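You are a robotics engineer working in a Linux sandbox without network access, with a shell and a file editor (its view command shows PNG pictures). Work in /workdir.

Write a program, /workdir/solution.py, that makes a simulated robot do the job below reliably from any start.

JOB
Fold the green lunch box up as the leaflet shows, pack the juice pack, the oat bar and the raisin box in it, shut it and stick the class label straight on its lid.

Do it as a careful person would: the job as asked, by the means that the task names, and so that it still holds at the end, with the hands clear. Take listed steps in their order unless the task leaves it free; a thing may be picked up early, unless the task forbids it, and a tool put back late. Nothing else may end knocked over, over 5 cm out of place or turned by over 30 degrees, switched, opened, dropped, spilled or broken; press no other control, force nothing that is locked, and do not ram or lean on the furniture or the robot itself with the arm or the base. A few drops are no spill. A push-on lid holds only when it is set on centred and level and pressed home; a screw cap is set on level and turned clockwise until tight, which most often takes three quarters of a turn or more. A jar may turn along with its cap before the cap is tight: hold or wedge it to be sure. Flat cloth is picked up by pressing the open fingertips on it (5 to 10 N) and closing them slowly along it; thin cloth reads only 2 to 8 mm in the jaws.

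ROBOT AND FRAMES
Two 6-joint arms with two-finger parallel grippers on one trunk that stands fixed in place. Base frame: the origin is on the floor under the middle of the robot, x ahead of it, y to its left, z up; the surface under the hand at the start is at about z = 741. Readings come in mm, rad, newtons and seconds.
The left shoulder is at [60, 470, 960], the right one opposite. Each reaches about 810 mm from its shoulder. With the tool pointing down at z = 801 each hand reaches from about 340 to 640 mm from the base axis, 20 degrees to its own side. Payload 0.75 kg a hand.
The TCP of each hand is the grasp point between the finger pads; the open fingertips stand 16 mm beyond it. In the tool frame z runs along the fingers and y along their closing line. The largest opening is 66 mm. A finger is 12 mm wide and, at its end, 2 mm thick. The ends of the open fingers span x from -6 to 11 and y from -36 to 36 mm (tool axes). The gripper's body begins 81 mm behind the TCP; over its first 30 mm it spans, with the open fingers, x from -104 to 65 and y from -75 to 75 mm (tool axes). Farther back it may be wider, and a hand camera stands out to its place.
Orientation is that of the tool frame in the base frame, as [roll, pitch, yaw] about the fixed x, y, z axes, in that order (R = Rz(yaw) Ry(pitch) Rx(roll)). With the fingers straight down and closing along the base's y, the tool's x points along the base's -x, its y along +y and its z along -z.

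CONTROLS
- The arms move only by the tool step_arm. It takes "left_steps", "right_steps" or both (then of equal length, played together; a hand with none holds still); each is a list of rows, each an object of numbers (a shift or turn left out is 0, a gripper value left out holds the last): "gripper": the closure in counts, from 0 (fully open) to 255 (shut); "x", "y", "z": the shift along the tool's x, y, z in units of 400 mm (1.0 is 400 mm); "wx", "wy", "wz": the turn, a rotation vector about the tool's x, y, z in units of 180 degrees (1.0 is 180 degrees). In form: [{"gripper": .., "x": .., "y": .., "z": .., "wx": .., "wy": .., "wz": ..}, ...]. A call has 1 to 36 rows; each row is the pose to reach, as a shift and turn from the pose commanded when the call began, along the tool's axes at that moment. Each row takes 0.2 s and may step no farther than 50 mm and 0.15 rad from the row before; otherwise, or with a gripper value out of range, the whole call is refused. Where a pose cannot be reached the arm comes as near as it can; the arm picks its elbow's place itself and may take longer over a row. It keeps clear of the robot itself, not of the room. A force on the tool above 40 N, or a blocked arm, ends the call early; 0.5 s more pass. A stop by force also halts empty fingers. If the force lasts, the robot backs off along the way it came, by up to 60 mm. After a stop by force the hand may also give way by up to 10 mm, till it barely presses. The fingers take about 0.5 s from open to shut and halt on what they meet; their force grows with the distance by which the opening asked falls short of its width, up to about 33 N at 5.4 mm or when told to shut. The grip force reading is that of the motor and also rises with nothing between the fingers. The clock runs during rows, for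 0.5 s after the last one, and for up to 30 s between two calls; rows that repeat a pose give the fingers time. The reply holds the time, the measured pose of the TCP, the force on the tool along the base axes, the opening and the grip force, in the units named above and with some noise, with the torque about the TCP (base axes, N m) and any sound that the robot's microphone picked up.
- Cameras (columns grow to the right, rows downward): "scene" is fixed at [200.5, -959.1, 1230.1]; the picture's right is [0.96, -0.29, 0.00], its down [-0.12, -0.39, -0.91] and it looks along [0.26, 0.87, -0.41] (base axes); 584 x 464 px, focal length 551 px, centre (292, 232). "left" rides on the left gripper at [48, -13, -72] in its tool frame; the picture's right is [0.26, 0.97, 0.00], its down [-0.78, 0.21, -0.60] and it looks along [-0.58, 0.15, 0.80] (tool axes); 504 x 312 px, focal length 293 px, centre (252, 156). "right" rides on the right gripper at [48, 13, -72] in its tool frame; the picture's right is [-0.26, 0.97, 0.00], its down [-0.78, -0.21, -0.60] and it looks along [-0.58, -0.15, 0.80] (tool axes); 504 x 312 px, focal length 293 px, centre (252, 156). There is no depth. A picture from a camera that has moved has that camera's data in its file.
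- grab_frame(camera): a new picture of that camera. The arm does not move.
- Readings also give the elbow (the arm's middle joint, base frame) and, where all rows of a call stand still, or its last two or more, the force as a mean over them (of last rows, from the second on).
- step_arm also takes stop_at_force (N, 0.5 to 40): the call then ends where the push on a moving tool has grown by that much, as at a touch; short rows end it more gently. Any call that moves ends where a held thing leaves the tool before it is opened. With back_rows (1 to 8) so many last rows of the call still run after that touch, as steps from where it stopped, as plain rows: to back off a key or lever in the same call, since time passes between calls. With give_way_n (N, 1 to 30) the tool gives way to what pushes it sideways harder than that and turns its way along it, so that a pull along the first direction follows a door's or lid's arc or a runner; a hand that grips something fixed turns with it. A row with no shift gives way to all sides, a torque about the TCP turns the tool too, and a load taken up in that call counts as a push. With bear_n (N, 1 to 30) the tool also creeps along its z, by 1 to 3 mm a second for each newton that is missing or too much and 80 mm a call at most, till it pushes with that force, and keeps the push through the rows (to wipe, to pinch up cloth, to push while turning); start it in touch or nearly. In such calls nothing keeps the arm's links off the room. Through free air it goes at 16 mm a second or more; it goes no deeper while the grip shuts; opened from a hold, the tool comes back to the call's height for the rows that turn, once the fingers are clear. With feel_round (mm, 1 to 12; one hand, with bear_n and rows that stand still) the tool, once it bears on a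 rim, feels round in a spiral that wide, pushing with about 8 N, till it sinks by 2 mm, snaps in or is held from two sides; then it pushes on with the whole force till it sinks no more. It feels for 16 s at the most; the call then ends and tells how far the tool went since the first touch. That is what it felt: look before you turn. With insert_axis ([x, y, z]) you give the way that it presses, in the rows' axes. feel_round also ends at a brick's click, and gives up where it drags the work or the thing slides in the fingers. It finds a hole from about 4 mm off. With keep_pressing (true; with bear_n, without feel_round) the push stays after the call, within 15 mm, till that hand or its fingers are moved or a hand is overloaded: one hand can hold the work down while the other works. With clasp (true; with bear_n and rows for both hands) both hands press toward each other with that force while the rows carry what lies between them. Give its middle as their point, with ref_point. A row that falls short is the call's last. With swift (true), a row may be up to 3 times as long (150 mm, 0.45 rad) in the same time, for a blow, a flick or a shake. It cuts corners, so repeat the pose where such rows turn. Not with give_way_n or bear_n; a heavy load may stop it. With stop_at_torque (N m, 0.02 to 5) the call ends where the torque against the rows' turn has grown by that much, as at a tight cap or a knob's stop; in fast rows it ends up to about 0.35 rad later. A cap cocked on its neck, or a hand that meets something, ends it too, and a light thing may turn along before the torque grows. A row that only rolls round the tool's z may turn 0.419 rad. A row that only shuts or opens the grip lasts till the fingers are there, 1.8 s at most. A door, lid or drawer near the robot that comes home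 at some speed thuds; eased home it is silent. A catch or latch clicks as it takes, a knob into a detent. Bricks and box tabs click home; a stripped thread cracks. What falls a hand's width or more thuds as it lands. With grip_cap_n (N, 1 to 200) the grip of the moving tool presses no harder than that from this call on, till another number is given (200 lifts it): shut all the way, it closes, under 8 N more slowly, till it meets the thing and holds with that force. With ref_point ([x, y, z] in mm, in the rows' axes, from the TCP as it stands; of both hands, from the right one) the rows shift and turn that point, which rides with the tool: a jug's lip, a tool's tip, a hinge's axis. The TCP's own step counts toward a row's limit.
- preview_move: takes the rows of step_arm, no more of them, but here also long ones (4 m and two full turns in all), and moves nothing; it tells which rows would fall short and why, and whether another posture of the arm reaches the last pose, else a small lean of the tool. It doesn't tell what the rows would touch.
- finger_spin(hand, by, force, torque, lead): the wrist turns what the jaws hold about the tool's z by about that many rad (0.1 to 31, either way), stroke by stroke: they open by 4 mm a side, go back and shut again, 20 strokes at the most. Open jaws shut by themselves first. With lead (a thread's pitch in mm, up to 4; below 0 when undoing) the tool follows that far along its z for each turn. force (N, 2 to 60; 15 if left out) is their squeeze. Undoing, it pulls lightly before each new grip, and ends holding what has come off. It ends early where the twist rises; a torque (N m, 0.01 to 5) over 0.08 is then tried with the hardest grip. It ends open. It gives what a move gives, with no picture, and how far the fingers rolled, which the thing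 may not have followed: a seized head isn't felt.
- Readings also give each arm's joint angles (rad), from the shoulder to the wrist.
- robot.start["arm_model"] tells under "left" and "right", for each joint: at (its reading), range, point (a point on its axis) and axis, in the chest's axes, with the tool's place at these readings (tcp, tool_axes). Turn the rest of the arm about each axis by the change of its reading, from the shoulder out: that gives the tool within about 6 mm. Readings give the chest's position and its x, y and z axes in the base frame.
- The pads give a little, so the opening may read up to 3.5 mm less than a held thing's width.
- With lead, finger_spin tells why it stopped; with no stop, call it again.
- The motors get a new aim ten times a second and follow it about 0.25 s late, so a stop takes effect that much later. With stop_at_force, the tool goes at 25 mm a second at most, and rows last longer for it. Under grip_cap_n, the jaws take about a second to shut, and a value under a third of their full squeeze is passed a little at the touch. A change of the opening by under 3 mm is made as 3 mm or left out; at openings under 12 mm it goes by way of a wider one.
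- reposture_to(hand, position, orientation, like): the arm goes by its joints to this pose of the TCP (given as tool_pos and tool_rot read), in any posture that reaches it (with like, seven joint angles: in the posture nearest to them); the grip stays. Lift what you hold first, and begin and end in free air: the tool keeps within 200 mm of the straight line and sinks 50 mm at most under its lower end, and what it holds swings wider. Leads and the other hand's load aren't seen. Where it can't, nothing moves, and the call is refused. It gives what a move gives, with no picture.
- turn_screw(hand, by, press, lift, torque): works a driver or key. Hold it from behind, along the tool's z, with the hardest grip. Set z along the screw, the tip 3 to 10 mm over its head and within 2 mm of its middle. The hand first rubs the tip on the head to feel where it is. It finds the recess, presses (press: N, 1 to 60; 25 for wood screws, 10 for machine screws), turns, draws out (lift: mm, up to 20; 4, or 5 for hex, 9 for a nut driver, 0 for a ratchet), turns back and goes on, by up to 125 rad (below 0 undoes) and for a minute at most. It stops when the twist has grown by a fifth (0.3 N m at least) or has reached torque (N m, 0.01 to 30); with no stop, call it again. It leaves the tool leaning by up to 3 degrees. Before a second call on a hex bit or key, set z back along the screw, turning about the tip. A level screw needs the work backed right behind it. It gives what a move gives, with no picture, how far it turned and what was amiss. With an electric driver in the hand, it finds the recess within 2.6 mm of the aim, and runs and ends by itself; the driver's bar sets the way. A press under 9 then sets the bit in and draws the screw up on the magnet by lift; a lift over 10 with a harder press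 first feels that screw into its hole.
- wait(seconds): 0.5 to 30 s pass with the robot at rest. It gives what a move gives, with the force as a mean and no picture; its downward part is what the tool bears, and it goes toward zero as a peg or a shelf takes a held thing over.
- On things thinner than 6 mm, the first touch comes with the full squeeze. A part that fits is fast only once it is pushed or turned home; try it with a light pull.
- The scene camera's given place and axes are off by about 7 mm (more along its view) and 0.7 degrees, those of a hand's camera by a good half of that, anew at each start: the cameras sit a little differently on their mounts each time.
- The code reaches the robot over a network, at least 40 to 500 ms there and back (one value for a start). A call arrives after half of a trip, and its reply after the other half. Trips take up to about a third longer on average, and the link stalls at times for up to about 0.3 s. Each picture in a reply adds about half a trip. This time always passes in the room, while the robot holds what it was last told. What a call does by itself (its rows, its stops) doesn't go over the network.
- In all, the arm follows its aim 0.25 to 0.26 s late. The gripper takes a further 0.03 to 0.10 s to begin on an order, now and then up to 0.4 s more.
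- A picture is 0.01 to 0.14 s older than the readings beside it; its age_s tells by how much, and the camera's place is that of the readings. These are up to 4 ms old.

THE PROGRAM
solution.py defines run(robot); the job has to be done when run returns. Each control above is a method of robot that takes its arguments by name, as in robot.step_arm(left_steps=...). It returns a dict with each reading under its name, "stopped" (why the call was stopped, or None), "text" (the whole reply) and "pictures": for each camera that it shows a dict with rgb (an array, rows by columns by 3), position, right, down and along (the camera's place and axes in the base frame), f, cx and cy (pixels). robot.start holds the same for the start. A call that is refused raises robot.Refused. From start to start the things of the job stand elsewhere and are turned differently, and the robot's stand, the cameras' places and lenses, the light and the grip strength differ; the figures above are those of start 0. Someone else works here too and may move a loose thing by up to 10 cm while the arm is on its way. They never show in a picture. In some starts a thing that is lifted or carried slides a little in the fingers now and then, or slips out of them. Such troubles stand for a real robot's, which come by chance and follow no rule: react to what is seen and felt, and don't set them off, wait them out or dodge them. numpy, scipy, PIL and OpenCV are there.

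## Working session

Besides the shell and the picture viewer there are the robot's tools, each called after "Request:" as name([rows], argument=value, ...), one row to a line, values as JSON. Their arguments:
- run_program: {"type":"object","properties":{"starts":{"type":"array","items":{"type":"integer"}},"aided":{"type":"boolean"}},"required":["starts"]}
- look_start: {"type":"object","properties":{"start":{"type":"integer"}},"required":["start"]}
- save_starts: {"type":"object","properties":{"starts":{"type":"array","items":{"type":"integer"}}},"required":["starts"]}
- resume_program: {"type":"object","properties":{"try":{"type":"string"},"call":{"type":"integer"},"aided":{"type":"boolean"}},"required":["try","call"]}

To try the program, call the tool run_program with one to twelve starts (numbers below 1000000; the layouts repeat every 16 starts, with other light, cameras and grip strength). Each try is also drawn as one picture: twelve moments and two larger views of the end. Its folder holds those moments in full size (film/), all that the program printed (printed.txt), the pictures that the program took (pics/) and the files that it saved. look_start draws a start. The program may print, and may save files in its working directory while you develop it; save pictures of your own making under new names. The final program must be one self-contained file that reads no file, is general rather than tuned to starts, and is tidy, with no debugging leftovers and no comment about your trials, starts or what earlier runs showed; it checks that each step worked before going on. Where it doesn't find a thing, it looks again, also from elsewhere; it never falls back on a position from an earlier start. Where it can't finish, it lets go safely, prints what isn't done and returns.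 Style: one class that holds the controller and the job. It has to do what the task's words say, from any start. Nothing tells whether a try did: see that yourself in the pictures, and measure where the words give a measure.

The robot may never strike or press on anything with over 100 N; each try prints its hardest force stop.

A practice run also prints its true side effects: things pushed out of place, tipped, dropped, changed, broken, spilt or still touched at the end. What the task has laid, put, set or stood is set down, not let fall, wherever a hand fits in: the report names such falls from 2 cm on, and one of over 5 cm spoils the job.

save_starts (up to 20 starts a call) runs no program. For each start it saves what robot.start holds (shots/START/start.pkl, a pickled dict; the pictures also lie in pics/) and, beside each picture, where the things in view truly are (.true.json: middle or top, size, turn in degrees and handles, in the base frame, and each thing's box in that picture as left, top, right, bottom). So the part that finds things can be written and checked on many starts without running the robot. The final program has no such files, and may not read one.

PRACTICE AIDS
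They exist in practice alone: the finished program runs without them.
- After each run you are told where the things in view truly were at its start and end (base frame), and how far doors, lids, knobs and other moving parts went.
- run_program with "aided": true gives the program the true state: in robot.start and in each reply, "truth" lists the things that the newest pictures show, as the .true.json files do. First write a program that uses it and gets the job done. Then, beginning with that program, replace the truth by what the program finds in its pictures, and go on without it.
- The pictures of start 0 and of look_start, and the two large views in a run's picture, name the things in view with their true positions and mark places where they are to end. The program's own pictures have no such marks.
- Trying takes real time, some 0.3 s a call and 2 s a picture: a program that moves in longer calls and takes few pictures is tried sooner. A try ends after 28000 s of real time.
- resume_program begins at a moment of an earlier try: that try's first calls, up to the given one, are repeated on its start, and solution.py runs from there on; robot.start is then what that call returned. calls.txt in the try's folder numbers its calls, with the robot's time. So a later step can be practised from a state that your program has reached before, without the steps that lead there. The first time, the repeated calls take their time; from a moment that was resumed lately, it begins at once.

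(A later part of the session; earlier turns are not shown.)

View /tmp/m.png

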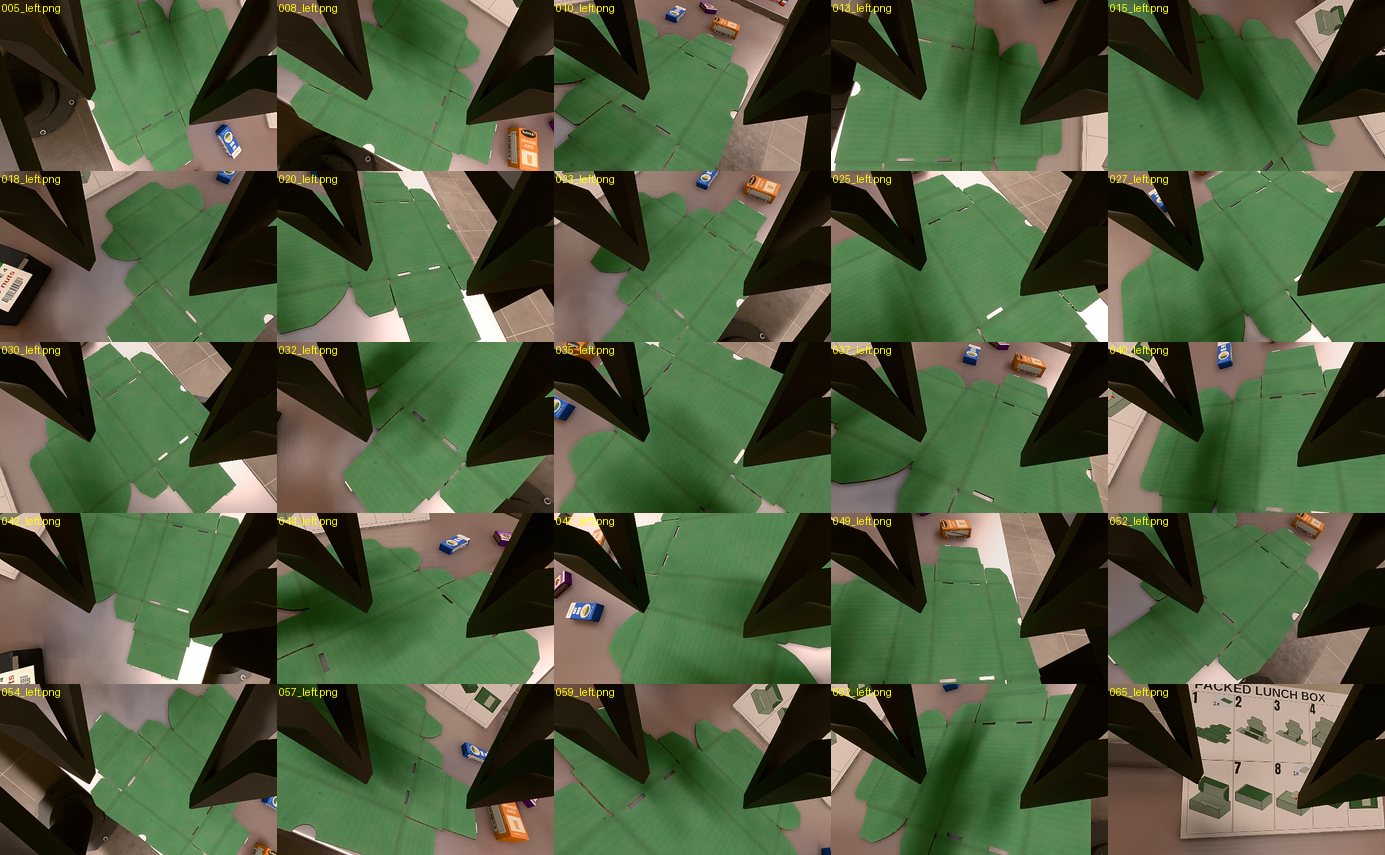

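View /tmp/m2.png

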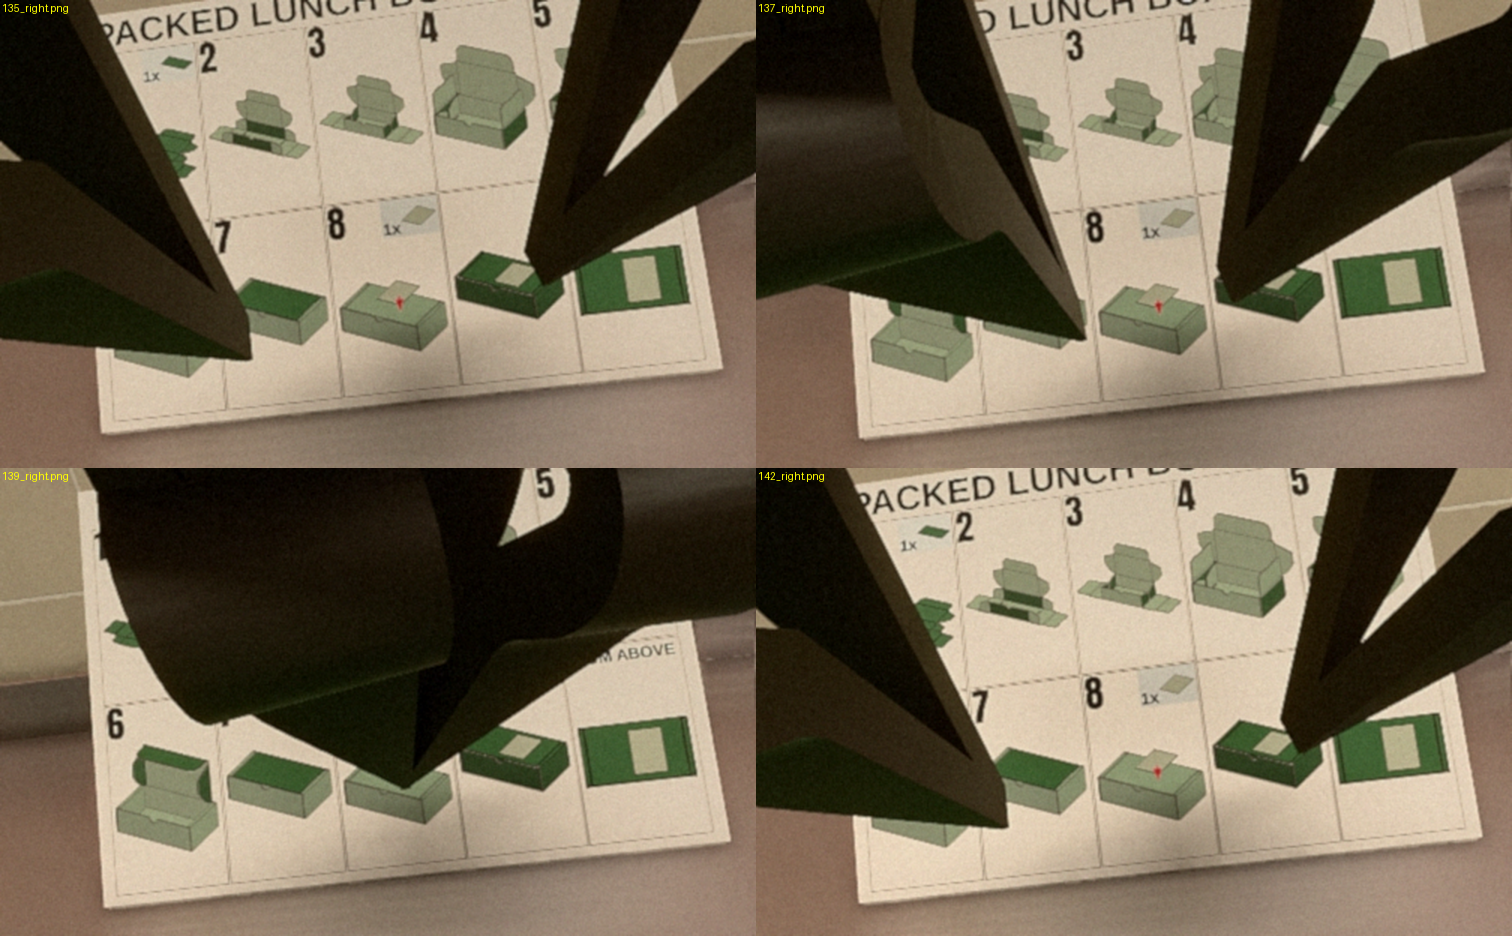

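```bash
cd /workdir; cat > /tmp/geo.py <<'E'
import sys; sys.path.insert(0,'/workdir/dev')
from lib0 import *
import json,collections
acc=collections.defaultdict(list)
for s in range(16):
    d={}
    for c in ['scene','left','right']:
        for t in json.load(open(f'/workdir/shots/{s}/pics/000_{c}.true.json'))['things']: d[t['name']]=t
    b=d['green lunch box']; c=np.array(b['centre']); R=Rz(b['yaw'])
    for n,t in d.items():
        if 'pivot' in t:
            f=lambda p:R.T@(np.array(p)-c)
            acc[n].append(np.r_[f(t['pivot']),f(t['centre']),f(t['handles'][0]) if 'handles' in t else [0,0,0]])
    if 'label feeder' in d: 
        l=d['class label'];f=d['label feeder'];print(s,f['size'],f['foot_top_z'],Rz(f['yaw']).T@(np.array(l['centre'])-f['centre']),l['yaw']-f['yaw'])
for n,v in sorted(acc.items()): print(n[16:],len(v),np.mean(v,0))
log=pickle.load(open('/workdir/runs/003_start11/log.pkl','rb'))
def Hm(p):
    K=np.array([[p['f'],0,p['cx']],[0,p['f'],p['cy']],[0,0,1]]); Rc=np.array([p['right'],p['down'],p['along']])
    R=Rz(-81);c=A(377,-28,737)
    S=np.array([[1/2.2,0,-240],[0,-1/2.2,290],[0,0,1]])
    return K@Rc@np.c_[R[:,0],R[:,1],c-p['position']]@S
p=log[0]['pic']
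im=cv2.warpPerspective(p['rgb'],Hm(p),(1056,930),flags=cv2.WARP_INVERSE_MAP|cv2.INTER_CUBIC)
cv2.imwrite('/tmp/m.png',im[...,::-1])
E
python3 /tmp/geo.py;  python3 dev/mont.py /tmp/m2.png 2 1.6 180 runs/003_start11/pics/0{32,27,20,57}_left.png
```

```text
7 [120.0, 118.0, 75.0] [738.0, 813.0] [  0.3 -42.4  38. ] 0.0
back wall 13 [-0.1 54.1  0.   0.  83.1  0.   0.   0.   0. ]
front wall 15 [  0.1 -54.    0.    0.2 -82.8   0.    0.    0.    0. ]
left back ear 13 [ -95.    83.7    0.  -118.7   81.4    0.  -136.9   77.6    0. ]
left front ear 11 [ -94.7  -83.9    0.  -118.5  -81.7    0.  -136.7  -77.9    0. ]
left inner wall 7 [-163.    -0.4    0.  -191.5   -0.3    0.  -212.2   -0.4    0. ]
left lid wing 8 [ -87.   162.5    0.  -108.2  164.7    0.  -128.2  175.9    0. ]
left outer wall 13 [ -98.2   -0.1    0.  -127.4   -0.3    0.     0.     0.     0. ]
left wall top 11 [-156.2   -0.5    0.  -159.6   -0.3    0.     0.     0.     0. ]
lid 10 [  0.1 112.    0.    0.1 164.6   0.    0.    0.    0. ]
right back ear 10 [ 95.1  83.7   0.  118.6  81.6   0.  137.   77.8   0. ]
right front ear 9 [ 94.8 -84.    0.  118.5 -81.8   0.  136.9 -78.    0. ]
right inner wall 7 [163.   -0.1   0.  191.5  -0.    0.  212.4   0.1   0. ]
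right lid wing 6 [ 87.  162.6   0.  108.2 165.    0.  128.  176.    0. ]
right outer wall 9 [ 98.2   0.1   0.  127.5  -0.1   0.    0.    0.    0. ]
right wall top 9 [156.2   0.2   0.  159.8   0.2   0.    0.    0.    0. ]
tuck flap 4 [ -0.6 216.5   0.   -0.4 242.1   0.   -0.7 259.8   0. ]
```

View /tmp/m.png

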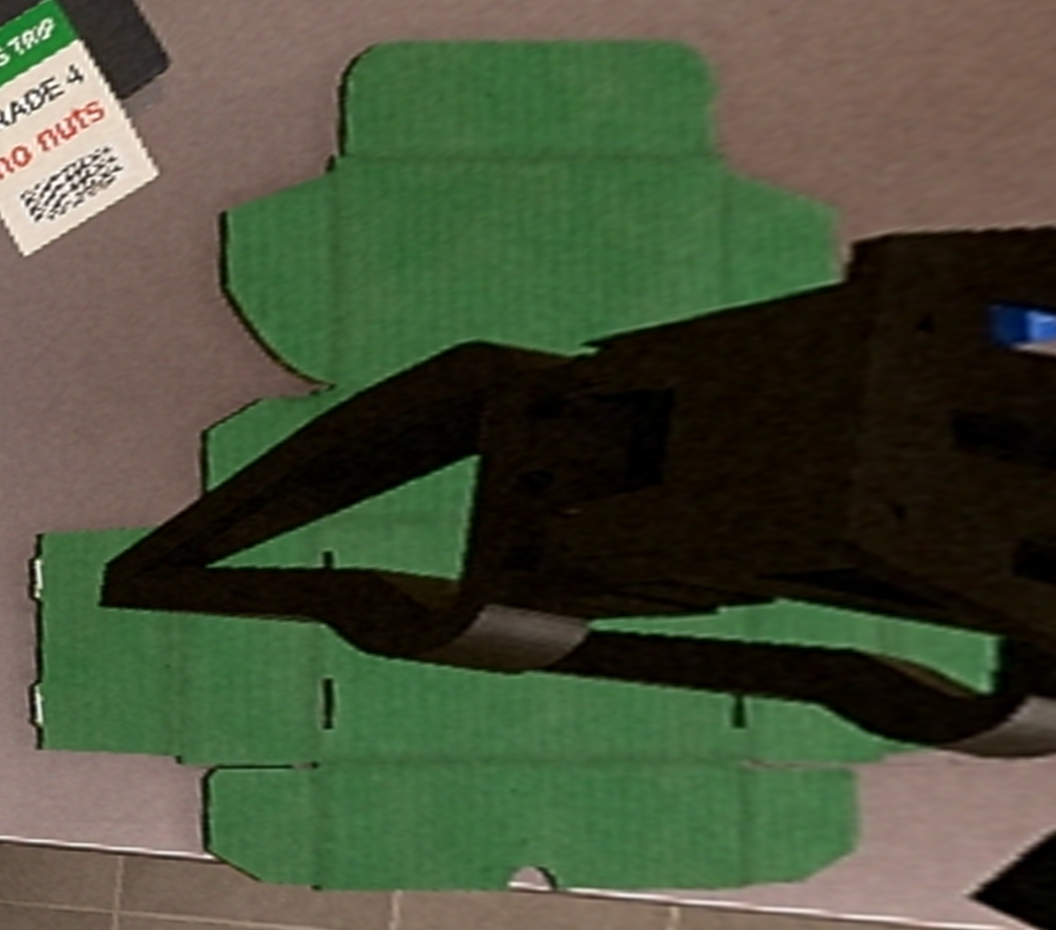

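View /tmp/m2.png

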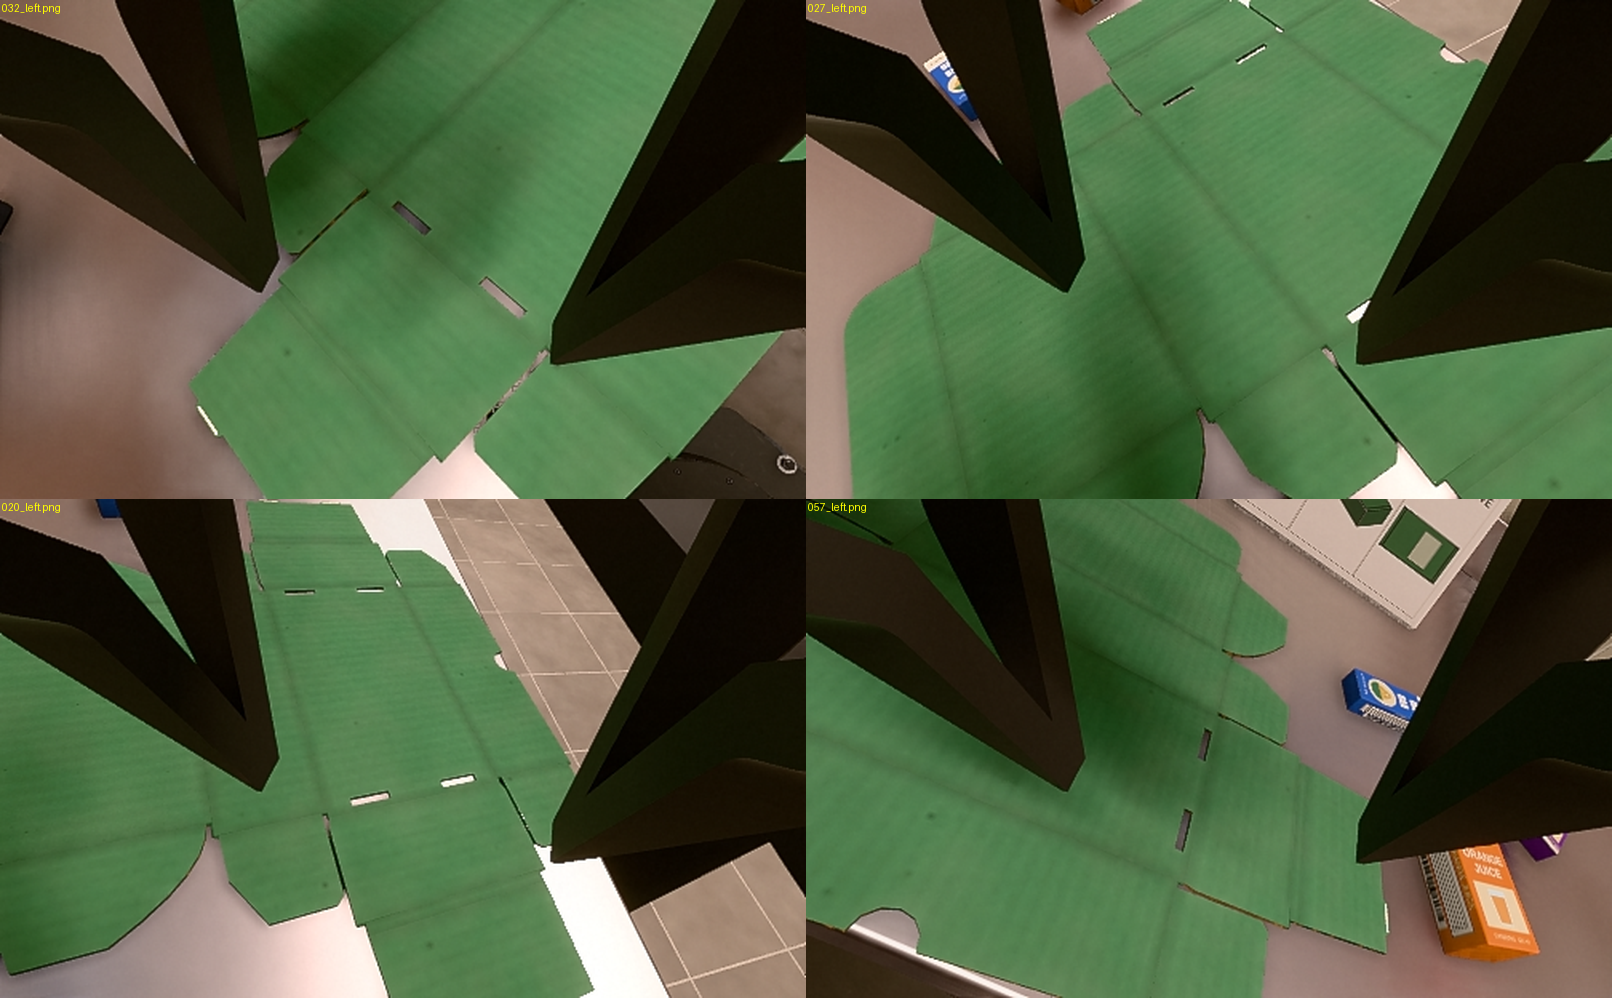

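```bash
cd /workdir; cat > dev/fit0.py <<'E'
import sys; sys.path.insert(0,'/workdir/dev')
from lib0 import *
from scipy.ndimage import map_coordinates
half=[(0,-101),(5.5,-102.5),(9.5,-106.5),(11,-112),(98,-112),(98,-110),(124,-110),(146,-96),(146,-61),(141,-56),(98,-56),(98,-54),(159,-54),(159,-49),(221,-49),(221,49),(159,49),(159,54),(98,54),(98,56),(141,56),(146,61),(146,96),(124,110),(98,110),(98,112),(90,112),(90,115),(102,120),(113,128),(123,139),(131,151),(138,165),(138,194),(90,212),(90,219),(84,219),(84,255),(80,266),(68,272),(0,272)]
half=np.array(half,float)
slot=np.array([(89,17),(89,39),(95,39),(95,17)],float)
def polys(half,slot):
    P=[np.r_[half,(half*[-1,1])[::-1][1:-1]]]
    for sx in (1,-1):
        for sy in (1,-1): P.append((slot*[sx,sy])[::sx*sy])
    return P
def samples(P,step=4):
    X=[];N=[]
    for p in P:
        for a,b in zip(p,np.roll(p,-1,0)):
            l=np.linalg.norm(b-a)
            if l<4.5: continue
            n=int(max(1,l//step)); t=(b-a)/l
            for f in (np.arange(n)+.5)/n: X.append(a+(b-a)*f);N.append([t[1],-t[0]])
    return np.c_[X,np.zeros(len(X))],np.c_[N,np.zeros(len(X))]
def green(rgb):
    f=cv2.GaussianBlur(rgb.astype(np.float32),(0,0),0.6)
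    return (f[...,1]-np.maximum(f[...,0],f[...,2]))/(f[...,1]+25), f[...,1]-np.maximum(f[...,0],f[...,2])
def proj(p,Rc,c,X):
    Y=(X-c)@Rc; return Y[:,:2]/np.maximum(Y[:,2:],1)*p['f']+[p['cx']-.5,p['cy']-.5],Y[:,2]
def match(p,G,occ,Rc,c,X,N,rad):
    u,z=proj(p,Rc,c,X); T=np.cross([0,0,1],N); t=proj(p,Rc,c,X+T*.1)[0]-u; t/=np.linalg.norm(t,axis=1)[:,None]+1e-12
    n=np.c_[t[:,1],-t[:,0]]; n*=np.sign(((proj(p,Rc,c,X+N*.1)[0]-u)*n).sum(1))[:,None]
    s=np.arange(-rad-2,rad+2.01,.5); U=u[:,None]+n[:,None]*s[None,:,None]
    g=map_coordinates(G,[U[...,1],U[...,0]],order=1,cval=np.nan); o=map_coordinates(occ,[U[...,1],U[...,0]],order=0,cval=1)
    th=0.12
    cr=(g[:,:-1]>th)&(g[:,1:]<=th)&(o[:,1:]==0)
    with np.errstate(all='ignore'): pos=s[:-1]+.5*(g[:,:-1]-th)/(g[:,:-1]-g[:,1:])
    d=np.where(cr,np.abs(pos),1e9); k=d.argmin(1); i=np.arange(len(X)); ok=(d[i,k]<rad)&(z>30)
    return ok,u+n*np.nan_to_num(pos[i,k])[:,None],n
def fitpose(p,occ,Rc,c,X,N,rads=(30,24,16,10,6,4,3,2,2)):
    G=green(p['rgb'])[0]; x=np.zeros(6); R0,c0=Rc,c
    for rad in rads:
        ok,m,n=match(p,G,occ,Rc,c,X,N,rad)
        f=lambda x:((proj(p,rv(x[:3])@R0,c0+x[3:],X[ok])[0]-m[ok])*n[ok]).sum(1)
        for it in range(4):
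            r=f(x);J=np.array([(f(x+e*1e-5)-r)/1e-5 for e in np.eye(6)]).T
            sg=rad/4; w=1/(1+(r/sg)**2)/sg**2/5; Pr=np.diag([1/.06**2]*3+[1/10.**2]*3)
            H=J.T@(J*w[:,None])+Pr; x-=np.linalg.solve(H,J.T@(w*r)+Pr@x)
        Rc,c=rv(x[:3])@R0,c0+x[3:]
    return Rc,c,x,ok,m,n,f(x),H
if __name__=='__main__':
    log=pickle.load(open('/workdir/runs/003_start11/log.pkl','rb'))
    X,N=samples(polys(half,slot)); Rb=Rz(-81.1);cb=A(376.6,-27.9,737)
    out=[]
    for h in ('left','right'):
        E=[e for e in log if e['cam']==h and e['tag'] is None]
        occ=(np.percentile([e['pic']['rgb'][...,1] for e in E],70,axis=0)<60).astype(np.uint8); occ=cv2.dilate(occ,np.ones((7,7)))
        for e in E:
            p=e['pic'];Rc=Rb.T@np.array([p['right'],p['down'],p['along']]).T;c=Rb.T@(p['position']-cb)
            R2,c2,x,ok,m,n,r,H=fitpose(p,occ,Rc,c,X,N)
            tip=Rb.T@(A(*e['L'][h+'_tool_pos'])-cb); d=c2+rv(x[:3])@(tip-c)-tip
            print(h,ok.sum(),'%.2f'%np.median(abs(r)),np.degrees(Rb@x[:3]),Rb@x[3:],'tcp',Rb@d)
            out.append((e,R2,c2,occ))
    pickle.dump(out,open('/tmp/poses.pkl','wb'))
    S=np.array([[1/3.,0,-5],[0,-1/3.,280],[0,0,1]]);acc=0;W=0
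    for e,R2,c2,occ in out:
        p=e['pic'];K=np.array([[p['f'],0,p['cx']-.5],[0,p['f'],p['cy']-.5],[0,0,1]])
        for mx in (1,-1):
            H=K@R2.T@np.c_[[mx,0,0],[0,1,0],-c2]@S
            im=cv2.warpPerspective(p['rgb'],H,(700,1200),flags=cv2.WARP_INVERSE_MAP|cv2.INTER_CUBIC).astype(float)
            w=cv2.warpPerspective(1.-occ,H,(700,1200),flags=cv2.WARP_INVERSE_MAP)
            yy,xx=np.mgrid[:1200,:700];z=H[2,0]*xx+H[2,1]*yy+H[2,2];w=(w>.99)*(z>0)/z**4
            acc=acc+im*w[...,None];W=W+w
    im=(acc/(W[...,None]+1e-30)).astype(np.uint8)
    for P in polys(half,slot):
        for q in P: cv2.circle(im,(int((q[0]+5)*3),int((280-q[1])*3)),2,(255,0,0),-1)
    cv2.imwrite('/tmp/m.png',im[...,::-1])
E
python3 dev/fit0.py
```

```text
left 227 0.53 [ 2.3 -0.6 -0.7] [-9.2 -7.8  4.2] tcp [-8.5 -4.9  3.9]
left 291 0.59 [ 2.6 -1.5  0.2] [-7.2 -3.2  1. ] tcp [-5.   0.7  1.4]
left 256 0.37 [ 2.5 -0.9 -0.8] [-1.6  7.9  3.5] tcp [-1.5 10.3  1.3]
left 196 0.43 [ 1.6 -2.  -0.2] [ -8.2 -10.1   3.1] tcp [-5.2 -8.   4.5]
left 155 0.27 [ 1.4 -2.  -0.1] [-9.2 -9.7  0.7] tcp [-6.8 -8.2  3.2]
left 239 0.34 [ 3.1 -2.8  1.1] [-8.7 -1.5  5.2] tcp [-4.4  3.5  6.1]
left 258 0.43 [ 3.  -1.5  0.3] [3.3 5.6 6.4] tcp [5.4 9.2 3.2]
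left 298 0.41 [ 2.5 -3.1  1.4] [-8.4  1.5  2. ] tcp [-3.4  5.6  2.1]
left 167 0.31 [ 2.5 -1.7  0.2] [6.  3.  7.8] tcp [8.4 6.2 5.4]
left 167 0.25 [ 2.1 -2.3  0.3] [-1.8  3.4  7.9] tcp [1.4 6.1 6.1]
left 323 0.44 [ 2.  -3.2  1.9] [-4.8  0.9 11.4] tcp [ 0.8  3.6 10.3]
left 109 0.37 [ 1.6 -1.7  0.3] [0.2 5.  6.9] tcp [2.7 7.5 7.7]
left 161 0.35 [ 2.1 -3.3  0.6] [-2.6 -1.9 10.5] tcp [2.5 1.1 9.2]
left 177 0.28 [ 2.9 -1.2 -0.1] [-3.4  5.6  3.2] tcp [-2.2  8.8  0.4]
left 218 0.32 [ 2.2 -3.   1.3] [-6.5  0.3  8.1] tcp [-1.7  3.9  8.3]
left 194 0.60 [ 2.8 -2.7  1. ] [-3.3  1.2 10. ] tcp [1.1 5.6 9.7]
left 153 0.32 [ 2.4 -2.1  0.2] [-8.3  0.   0.7] tcp [-5.8  2.9  1. ]
left 90 0.33 [ 1.5 -1.3 -0.1] [ 2.3 -0.2  5.9] tcp [3.9 1.7 4.5]
left 204 0.33 [ 3.1 -1.6  0.3] [3.3 3.8 6.8] tcp [5.6 7.6 3.7]
left 234 0.28 [ 2.9 -0.8 -0.6] [-1.2  6.7  5. ] tcp [-0.7 10.1  2.8]
left 293 0.61 [ 3.  -0.5 -0.7] [-8.4 -1.1  1.3] tcp [-7.8  3.2  0.4]
left 194 0.29 [ 2.  -1.5 -0.4] [-10.   -3.4  -0.3] tcp [-8.4 -1.4  0.6]
left 187 0.50 [ 1.3 -1.4 -0.9] [-8.4 -3.7 -0.1] tcp [-6.6 -3.2  1.5]
left 218 0.53 [ 1.5 -3.3  0.7] [-4.8  1.7  4.5] tcp [-0.1  4.2  6.3]
right 173 0.32 [-0.5  1.1 -0.6] [-2.4  1.3  5.3] tcp [-2.9  0.5  4.2]
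right 352 0.35 [-0.2  0.7 -1.3] [-2.9 -4.5  0.2] tcp [-2.3 -5.2 -0.3]
right 282 0.38 [-0.4  0.1 -1.6] [-5.6 -3.2  1.9] tcp [-4.6 -4.   1.6]
right 204 0.37 [-0.7  0.1 -1. ] [-0.1  3.9  0.8] tcp [-0.3  2.3  0.9]
right 256 0.58 [-0.3  0.1 -1.3] [-2.6 -1.2  1.2] tcp [-2.  -2.4  0.9]
right 174 0.44 [ 0.   0.2 -1.5] [-0.8 -8.6  1.4] tcp [-0.4 -7.9  1.5]
right 202 0.38 [-0.3  0.2 -1.1] [-4.3  0.4  2.6] tcp [-4.  -0.8  2.4]
right 171 0.24 [-0.2  0.5 -1.3] [3.4 2.1 0.3] tcp [ 2.9  0.5 -0.2]
right 205 0.25 [-0.2  0.7 -1.1] [-0.4 -5.1 -0.1] tcp [-0.2 -5.2 -0.2]
right 203 0.31 [ 0.1 -0.4 -1. ] [-2.4 -2.5 -2.3] tcp [-1.6 -3.4 -1.8]
right 249 0.36 [-0.3 -0.4 -1.7] [-7.1 -1.7  2. ] tcp [-5.8 -2.7  2. ]
right 147 0.30 [-0.1 -0.  -1.1] [ 3.4 -0.3  1.2] tcp [ 2.8 -1.5  1.2]
right 94 0.35 [-0.5  1.  -0.4] [1.4 4.5 4.6] tcp [0.3 3.6 3.7]
right 240 0.29 [-0.4  0.9 -0.9] [-3.9 -2.9  3.4] tcp [-3.8 -2.9  3.3]
right 184 0.37 [-0.3  0.1 -1.5] [ 0.6 -5.9  2.1] tcp [ 0.8 -6.1  2.1]
right 313 0.44 [-0.2  0.4 -1.4] [-3.5 -5.3  0.8] tcp [-2.9 -5.8  0.5]
right 207 0.38 [-0.5  0.6 -1.2] [-4.3 -2.5  3.6] tcp [-3.8 -2.9  3.2]
right 171 0.40 [ 0.2  1.  -1.8] [10.6 -1.7  6. ] tcp [ 8.5 -2.3  5.3]
right 186 0.44 [ 0.2  0.4 -0.8] [ 2.2 -1.3  2.7] tcp [ 1.5 -1.3  2.5]
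right 141 0.26 [ 0.5  0.2 -1.6] [ 9.2 -2.2  6.3] tcp [ 7.7 -2.7  5.7]
right 160 0.53 [-0.2  0.4 -1.4] [-1.7 -2.6  3.2] tcp [-1.8 -3.3  3.1]
right 302 0.35 [-0.5  0.2 -1.5] [-3.8 -6.5  5. ] tcp [-3.1 -6.5  4.8]
right 182 0.37 [ 0.2 -0.1 -0.9] [ 2.2 -1.   1. ] tcp [ 1.9 -1.8  1. ]
right 107 0.39 [-0.1 -0.2 -0.6] [0.7 0.  2.4] tcp [ 0.9 -0.2  2.5]
```

View /tmp/m.png

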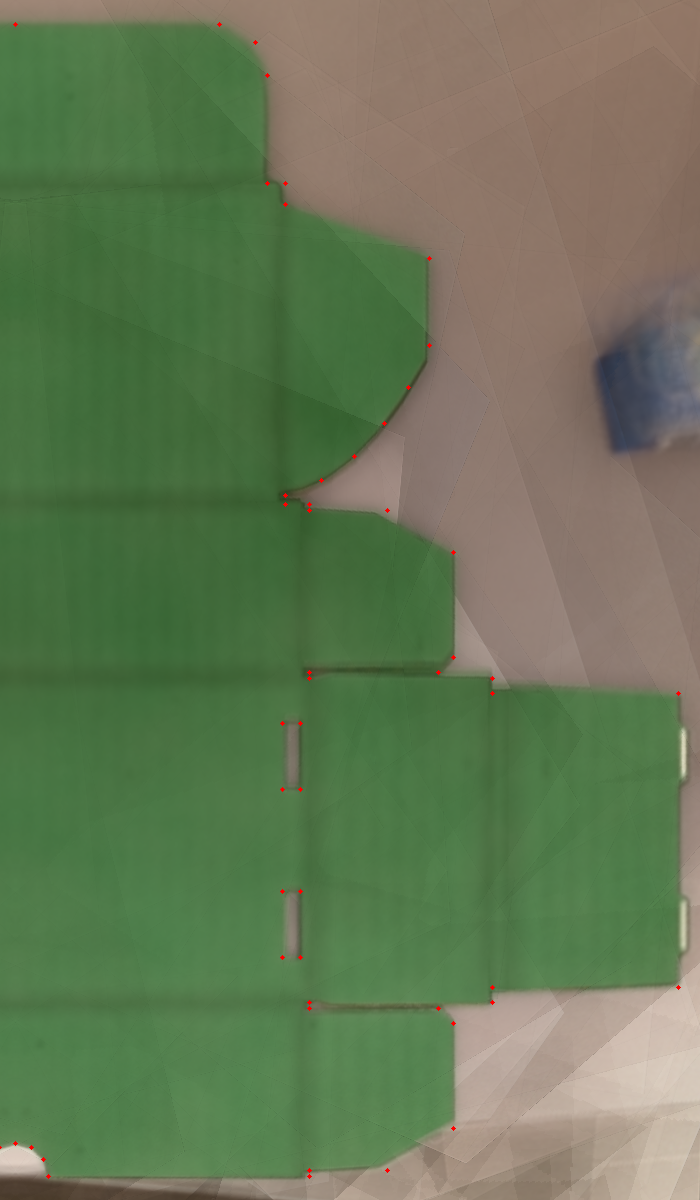

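```bash
cd /workdir; cat > /tmp/tab.py <<'E'
import sys; sys.path.insert(0,'/workdir/dev')
from fit0 import *
import json
ed={0:[(140,463),(168,175)],1:[(260,463),(222,290)],2:[(215,463),(182,290)],3:[(240,463),(190,290)],4:[(418,463),(428,200)],5:[(182,301),(352,463)],6:[(165,360),(205,463)],7:[(345,250),(333,190)],8:[(102,290),(212,463)],9:[(210,300),(287,463)],10:[(361,463),(384,170)],11:[(392,463),(413,150)],12:[(120,236),(310,463)],13:[(440,463),(468,250)],14:[(312,463),(510,238)],15:[(160,330),(205,463)]}
W=np.full((4*340,4*400,3),255,np.uint8)
for s in range(16):
    st=pickle.load(open(f'/workdir/shots/{s}/start.pkl','rb'));p=st['pictures']['scene']
    d={}
    for c in ['scene','left','right']:
        for t in json.load(open(f'/workdir/shots/{s}/pics/000_{c}.true.json'))['things']: d[t['name']]=t
    z=d['green lunch box']['foot_top_z'][0]
    K=np.array([[p['f'],0,p['cx']],[0,p['f'],p['cy']],[0,0,1]]); Rc=np.array([p['right'],p['down'],p['along']])
    S=np.array([[0,-4,1150],[-4,0,1000],[0,0,1.]])
    H=K@Rc@np.c_[[1,0,0],[0,1,0],A(0,0,z)-p['position']]
    im=cv2.warpPerspective(p['rgb'],H@S,(400,340),flags=cv2.WARP_INVERSE_MAP)
    px=lambda x,y:(int((1000-y)/4),int((1150-x)/4))
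    for y in (470,-470):
        for r in (598,740): cv2.circle(im,px(60,y),r//4,(255,255,0) if r<700 else (0,255,255),1)
    E=[np.linalg.solve(H,[*u,1]) for u in ed[s]];E=[e[:2]/e[2] for e in E];t=E[1]-E[0];t/=np.linalg.norm(t);n=A(t[1],-t[0]);n*=np.sign(n[0])
    b=np.array(d['green lunch box']['centre'][:2])
    print(s,'table normal %.0f'%np.degrees(np.arctan2(n[1],n[0])),'Rsh->edge %.0f'%(n@(E[0]-[60,-470])),'Lsh->edge %.0f'%(n@(E[0]-[60,470])),'box-edge %.0f'%(n@(b-E[0])),'box rel yaw %.0f'%np.degrees(wrap(np.radians(d['green lunch box']['yaw']+90)-np.arctan2(n[1],n[0]))), 'label',np.array([n,[-n[1],n[0]]])@(d['class label']['centre'][:2]-b),'Lsh->box %.0f'%np.linalg.norm(b-[60,470]),'Rsh->box %.0f'%np.linalg.norm(b-[60,-470]))
    cv2.line(im,px(*(E[0]-t*900)),px(*(E[0]+t*900)),(255,0,0),1)
    cv2.putText(im,str(s),(5,20),0,.7,(255,255,255),2)
    W[s//4*340:s//4*340+340,s%4*400:s%4*400+400]=im
cv2.imwrite('/tmp/m.png',W[...,::-1])
E
python3 /tmp/tab.py
```

```text
0 table normal -7 Rsh->edge 109 Lsh->edge 222 box-edge 135 box rel yaw 37 label [234.7 417.1] Lsh->box 668 Rsh->box 441
1 table normal 31 Rsh->edge 316 Lsh->edge -162 box-edge 279 box rel yaw 159 label [108.7 437.6] Lsh->box 496 Rsh->box 679
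2 table normal 54 Rsh->edge 675 Lsh->edge -82 box-edge 147 box rel yaw 21 label [200.8 324.3] Lsh->box 280 Rsh->box 869
3 table normal 14 Rsh->edge 237 Lsh->edge 18 box-edge 157 box rel yaw 37 label [  5.6 413.1] Lsh->box 561 Rsh->box 548
4 table normal -1 Rsh->edge 169 Lsh->edge 184 box-edge 120 box rel yaw -9 label [262.7 347.1] Lsh->box 639 Rsh->box 476
5 table normal 55 Rsh->edge 784 Lsh->edge 12 box-edge 105 box rel yaw -4 label [182.7 368. ] Lsh->box 267 Rsh->box 938
6 table normal 12 Rsh->edge 168 Lsh->edge -22 box-edge 164 box rel yaw -24 label [169.4 315.2] Lsh->box 504 Rsh->box 549
7 table normal 12 Rsh->edge 273 Lsh->edge 77 box-edge 133 box rel yaw -126 label [-19.3 226. ] Lsh->box 443 Rsh->box 668
8 table normal 52 Rsh->edge 607 Lsh->edge -138 box-edge 226 box rel yaw 2 label [131.2 331.5] Lsh->box 262 Rsh->box 894
9 table normal 14 Rsh->edge 250 Lsh->edge 17 box-edge 145 box rel yaw -34 label [156.5 285.1] Lsh->box 523 Rsh->box 571
10 table normal 54 Rsh->edge 843 Lsh->edge 80 box-edge 136 box rel yaw 13 label [122.6 305.3] Lsh->box 216 Rsh->box 1117
11 table normal 4 Rsh->edge 234 Lsh->edge 164 box-edge 115 box rel yaw 5 label [167.8 313.4] Lsh->box 590 Rsh->box 544
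12 table normal 15 Rsh->edge 318 Lsh->edge 82 box-edge 194 box rel yaw 20 label [105.9 320.7] Lsh->box 439 Rsh->box 765
13 table normal 0 Rsh->edge 140 Lsh->edge 135 box-edge 219 box rel yaw 162 label [ 78.3 409.6] Lsh->box 598 Rsh->box 582
14 table normal -13 Rsh->edge 208 Lsh->edge 414 box-edge 119 box rel yaw -21 label [186.2 393.4] Lsh->box 630 Rsh->box 666
15 table normal 12 Rsh->edge 194 Lsh->edge -8 box-edge 211 box rel yaw 105 label [ -0.8 351.3] Lsh->box 569 Rsh->box 559
```

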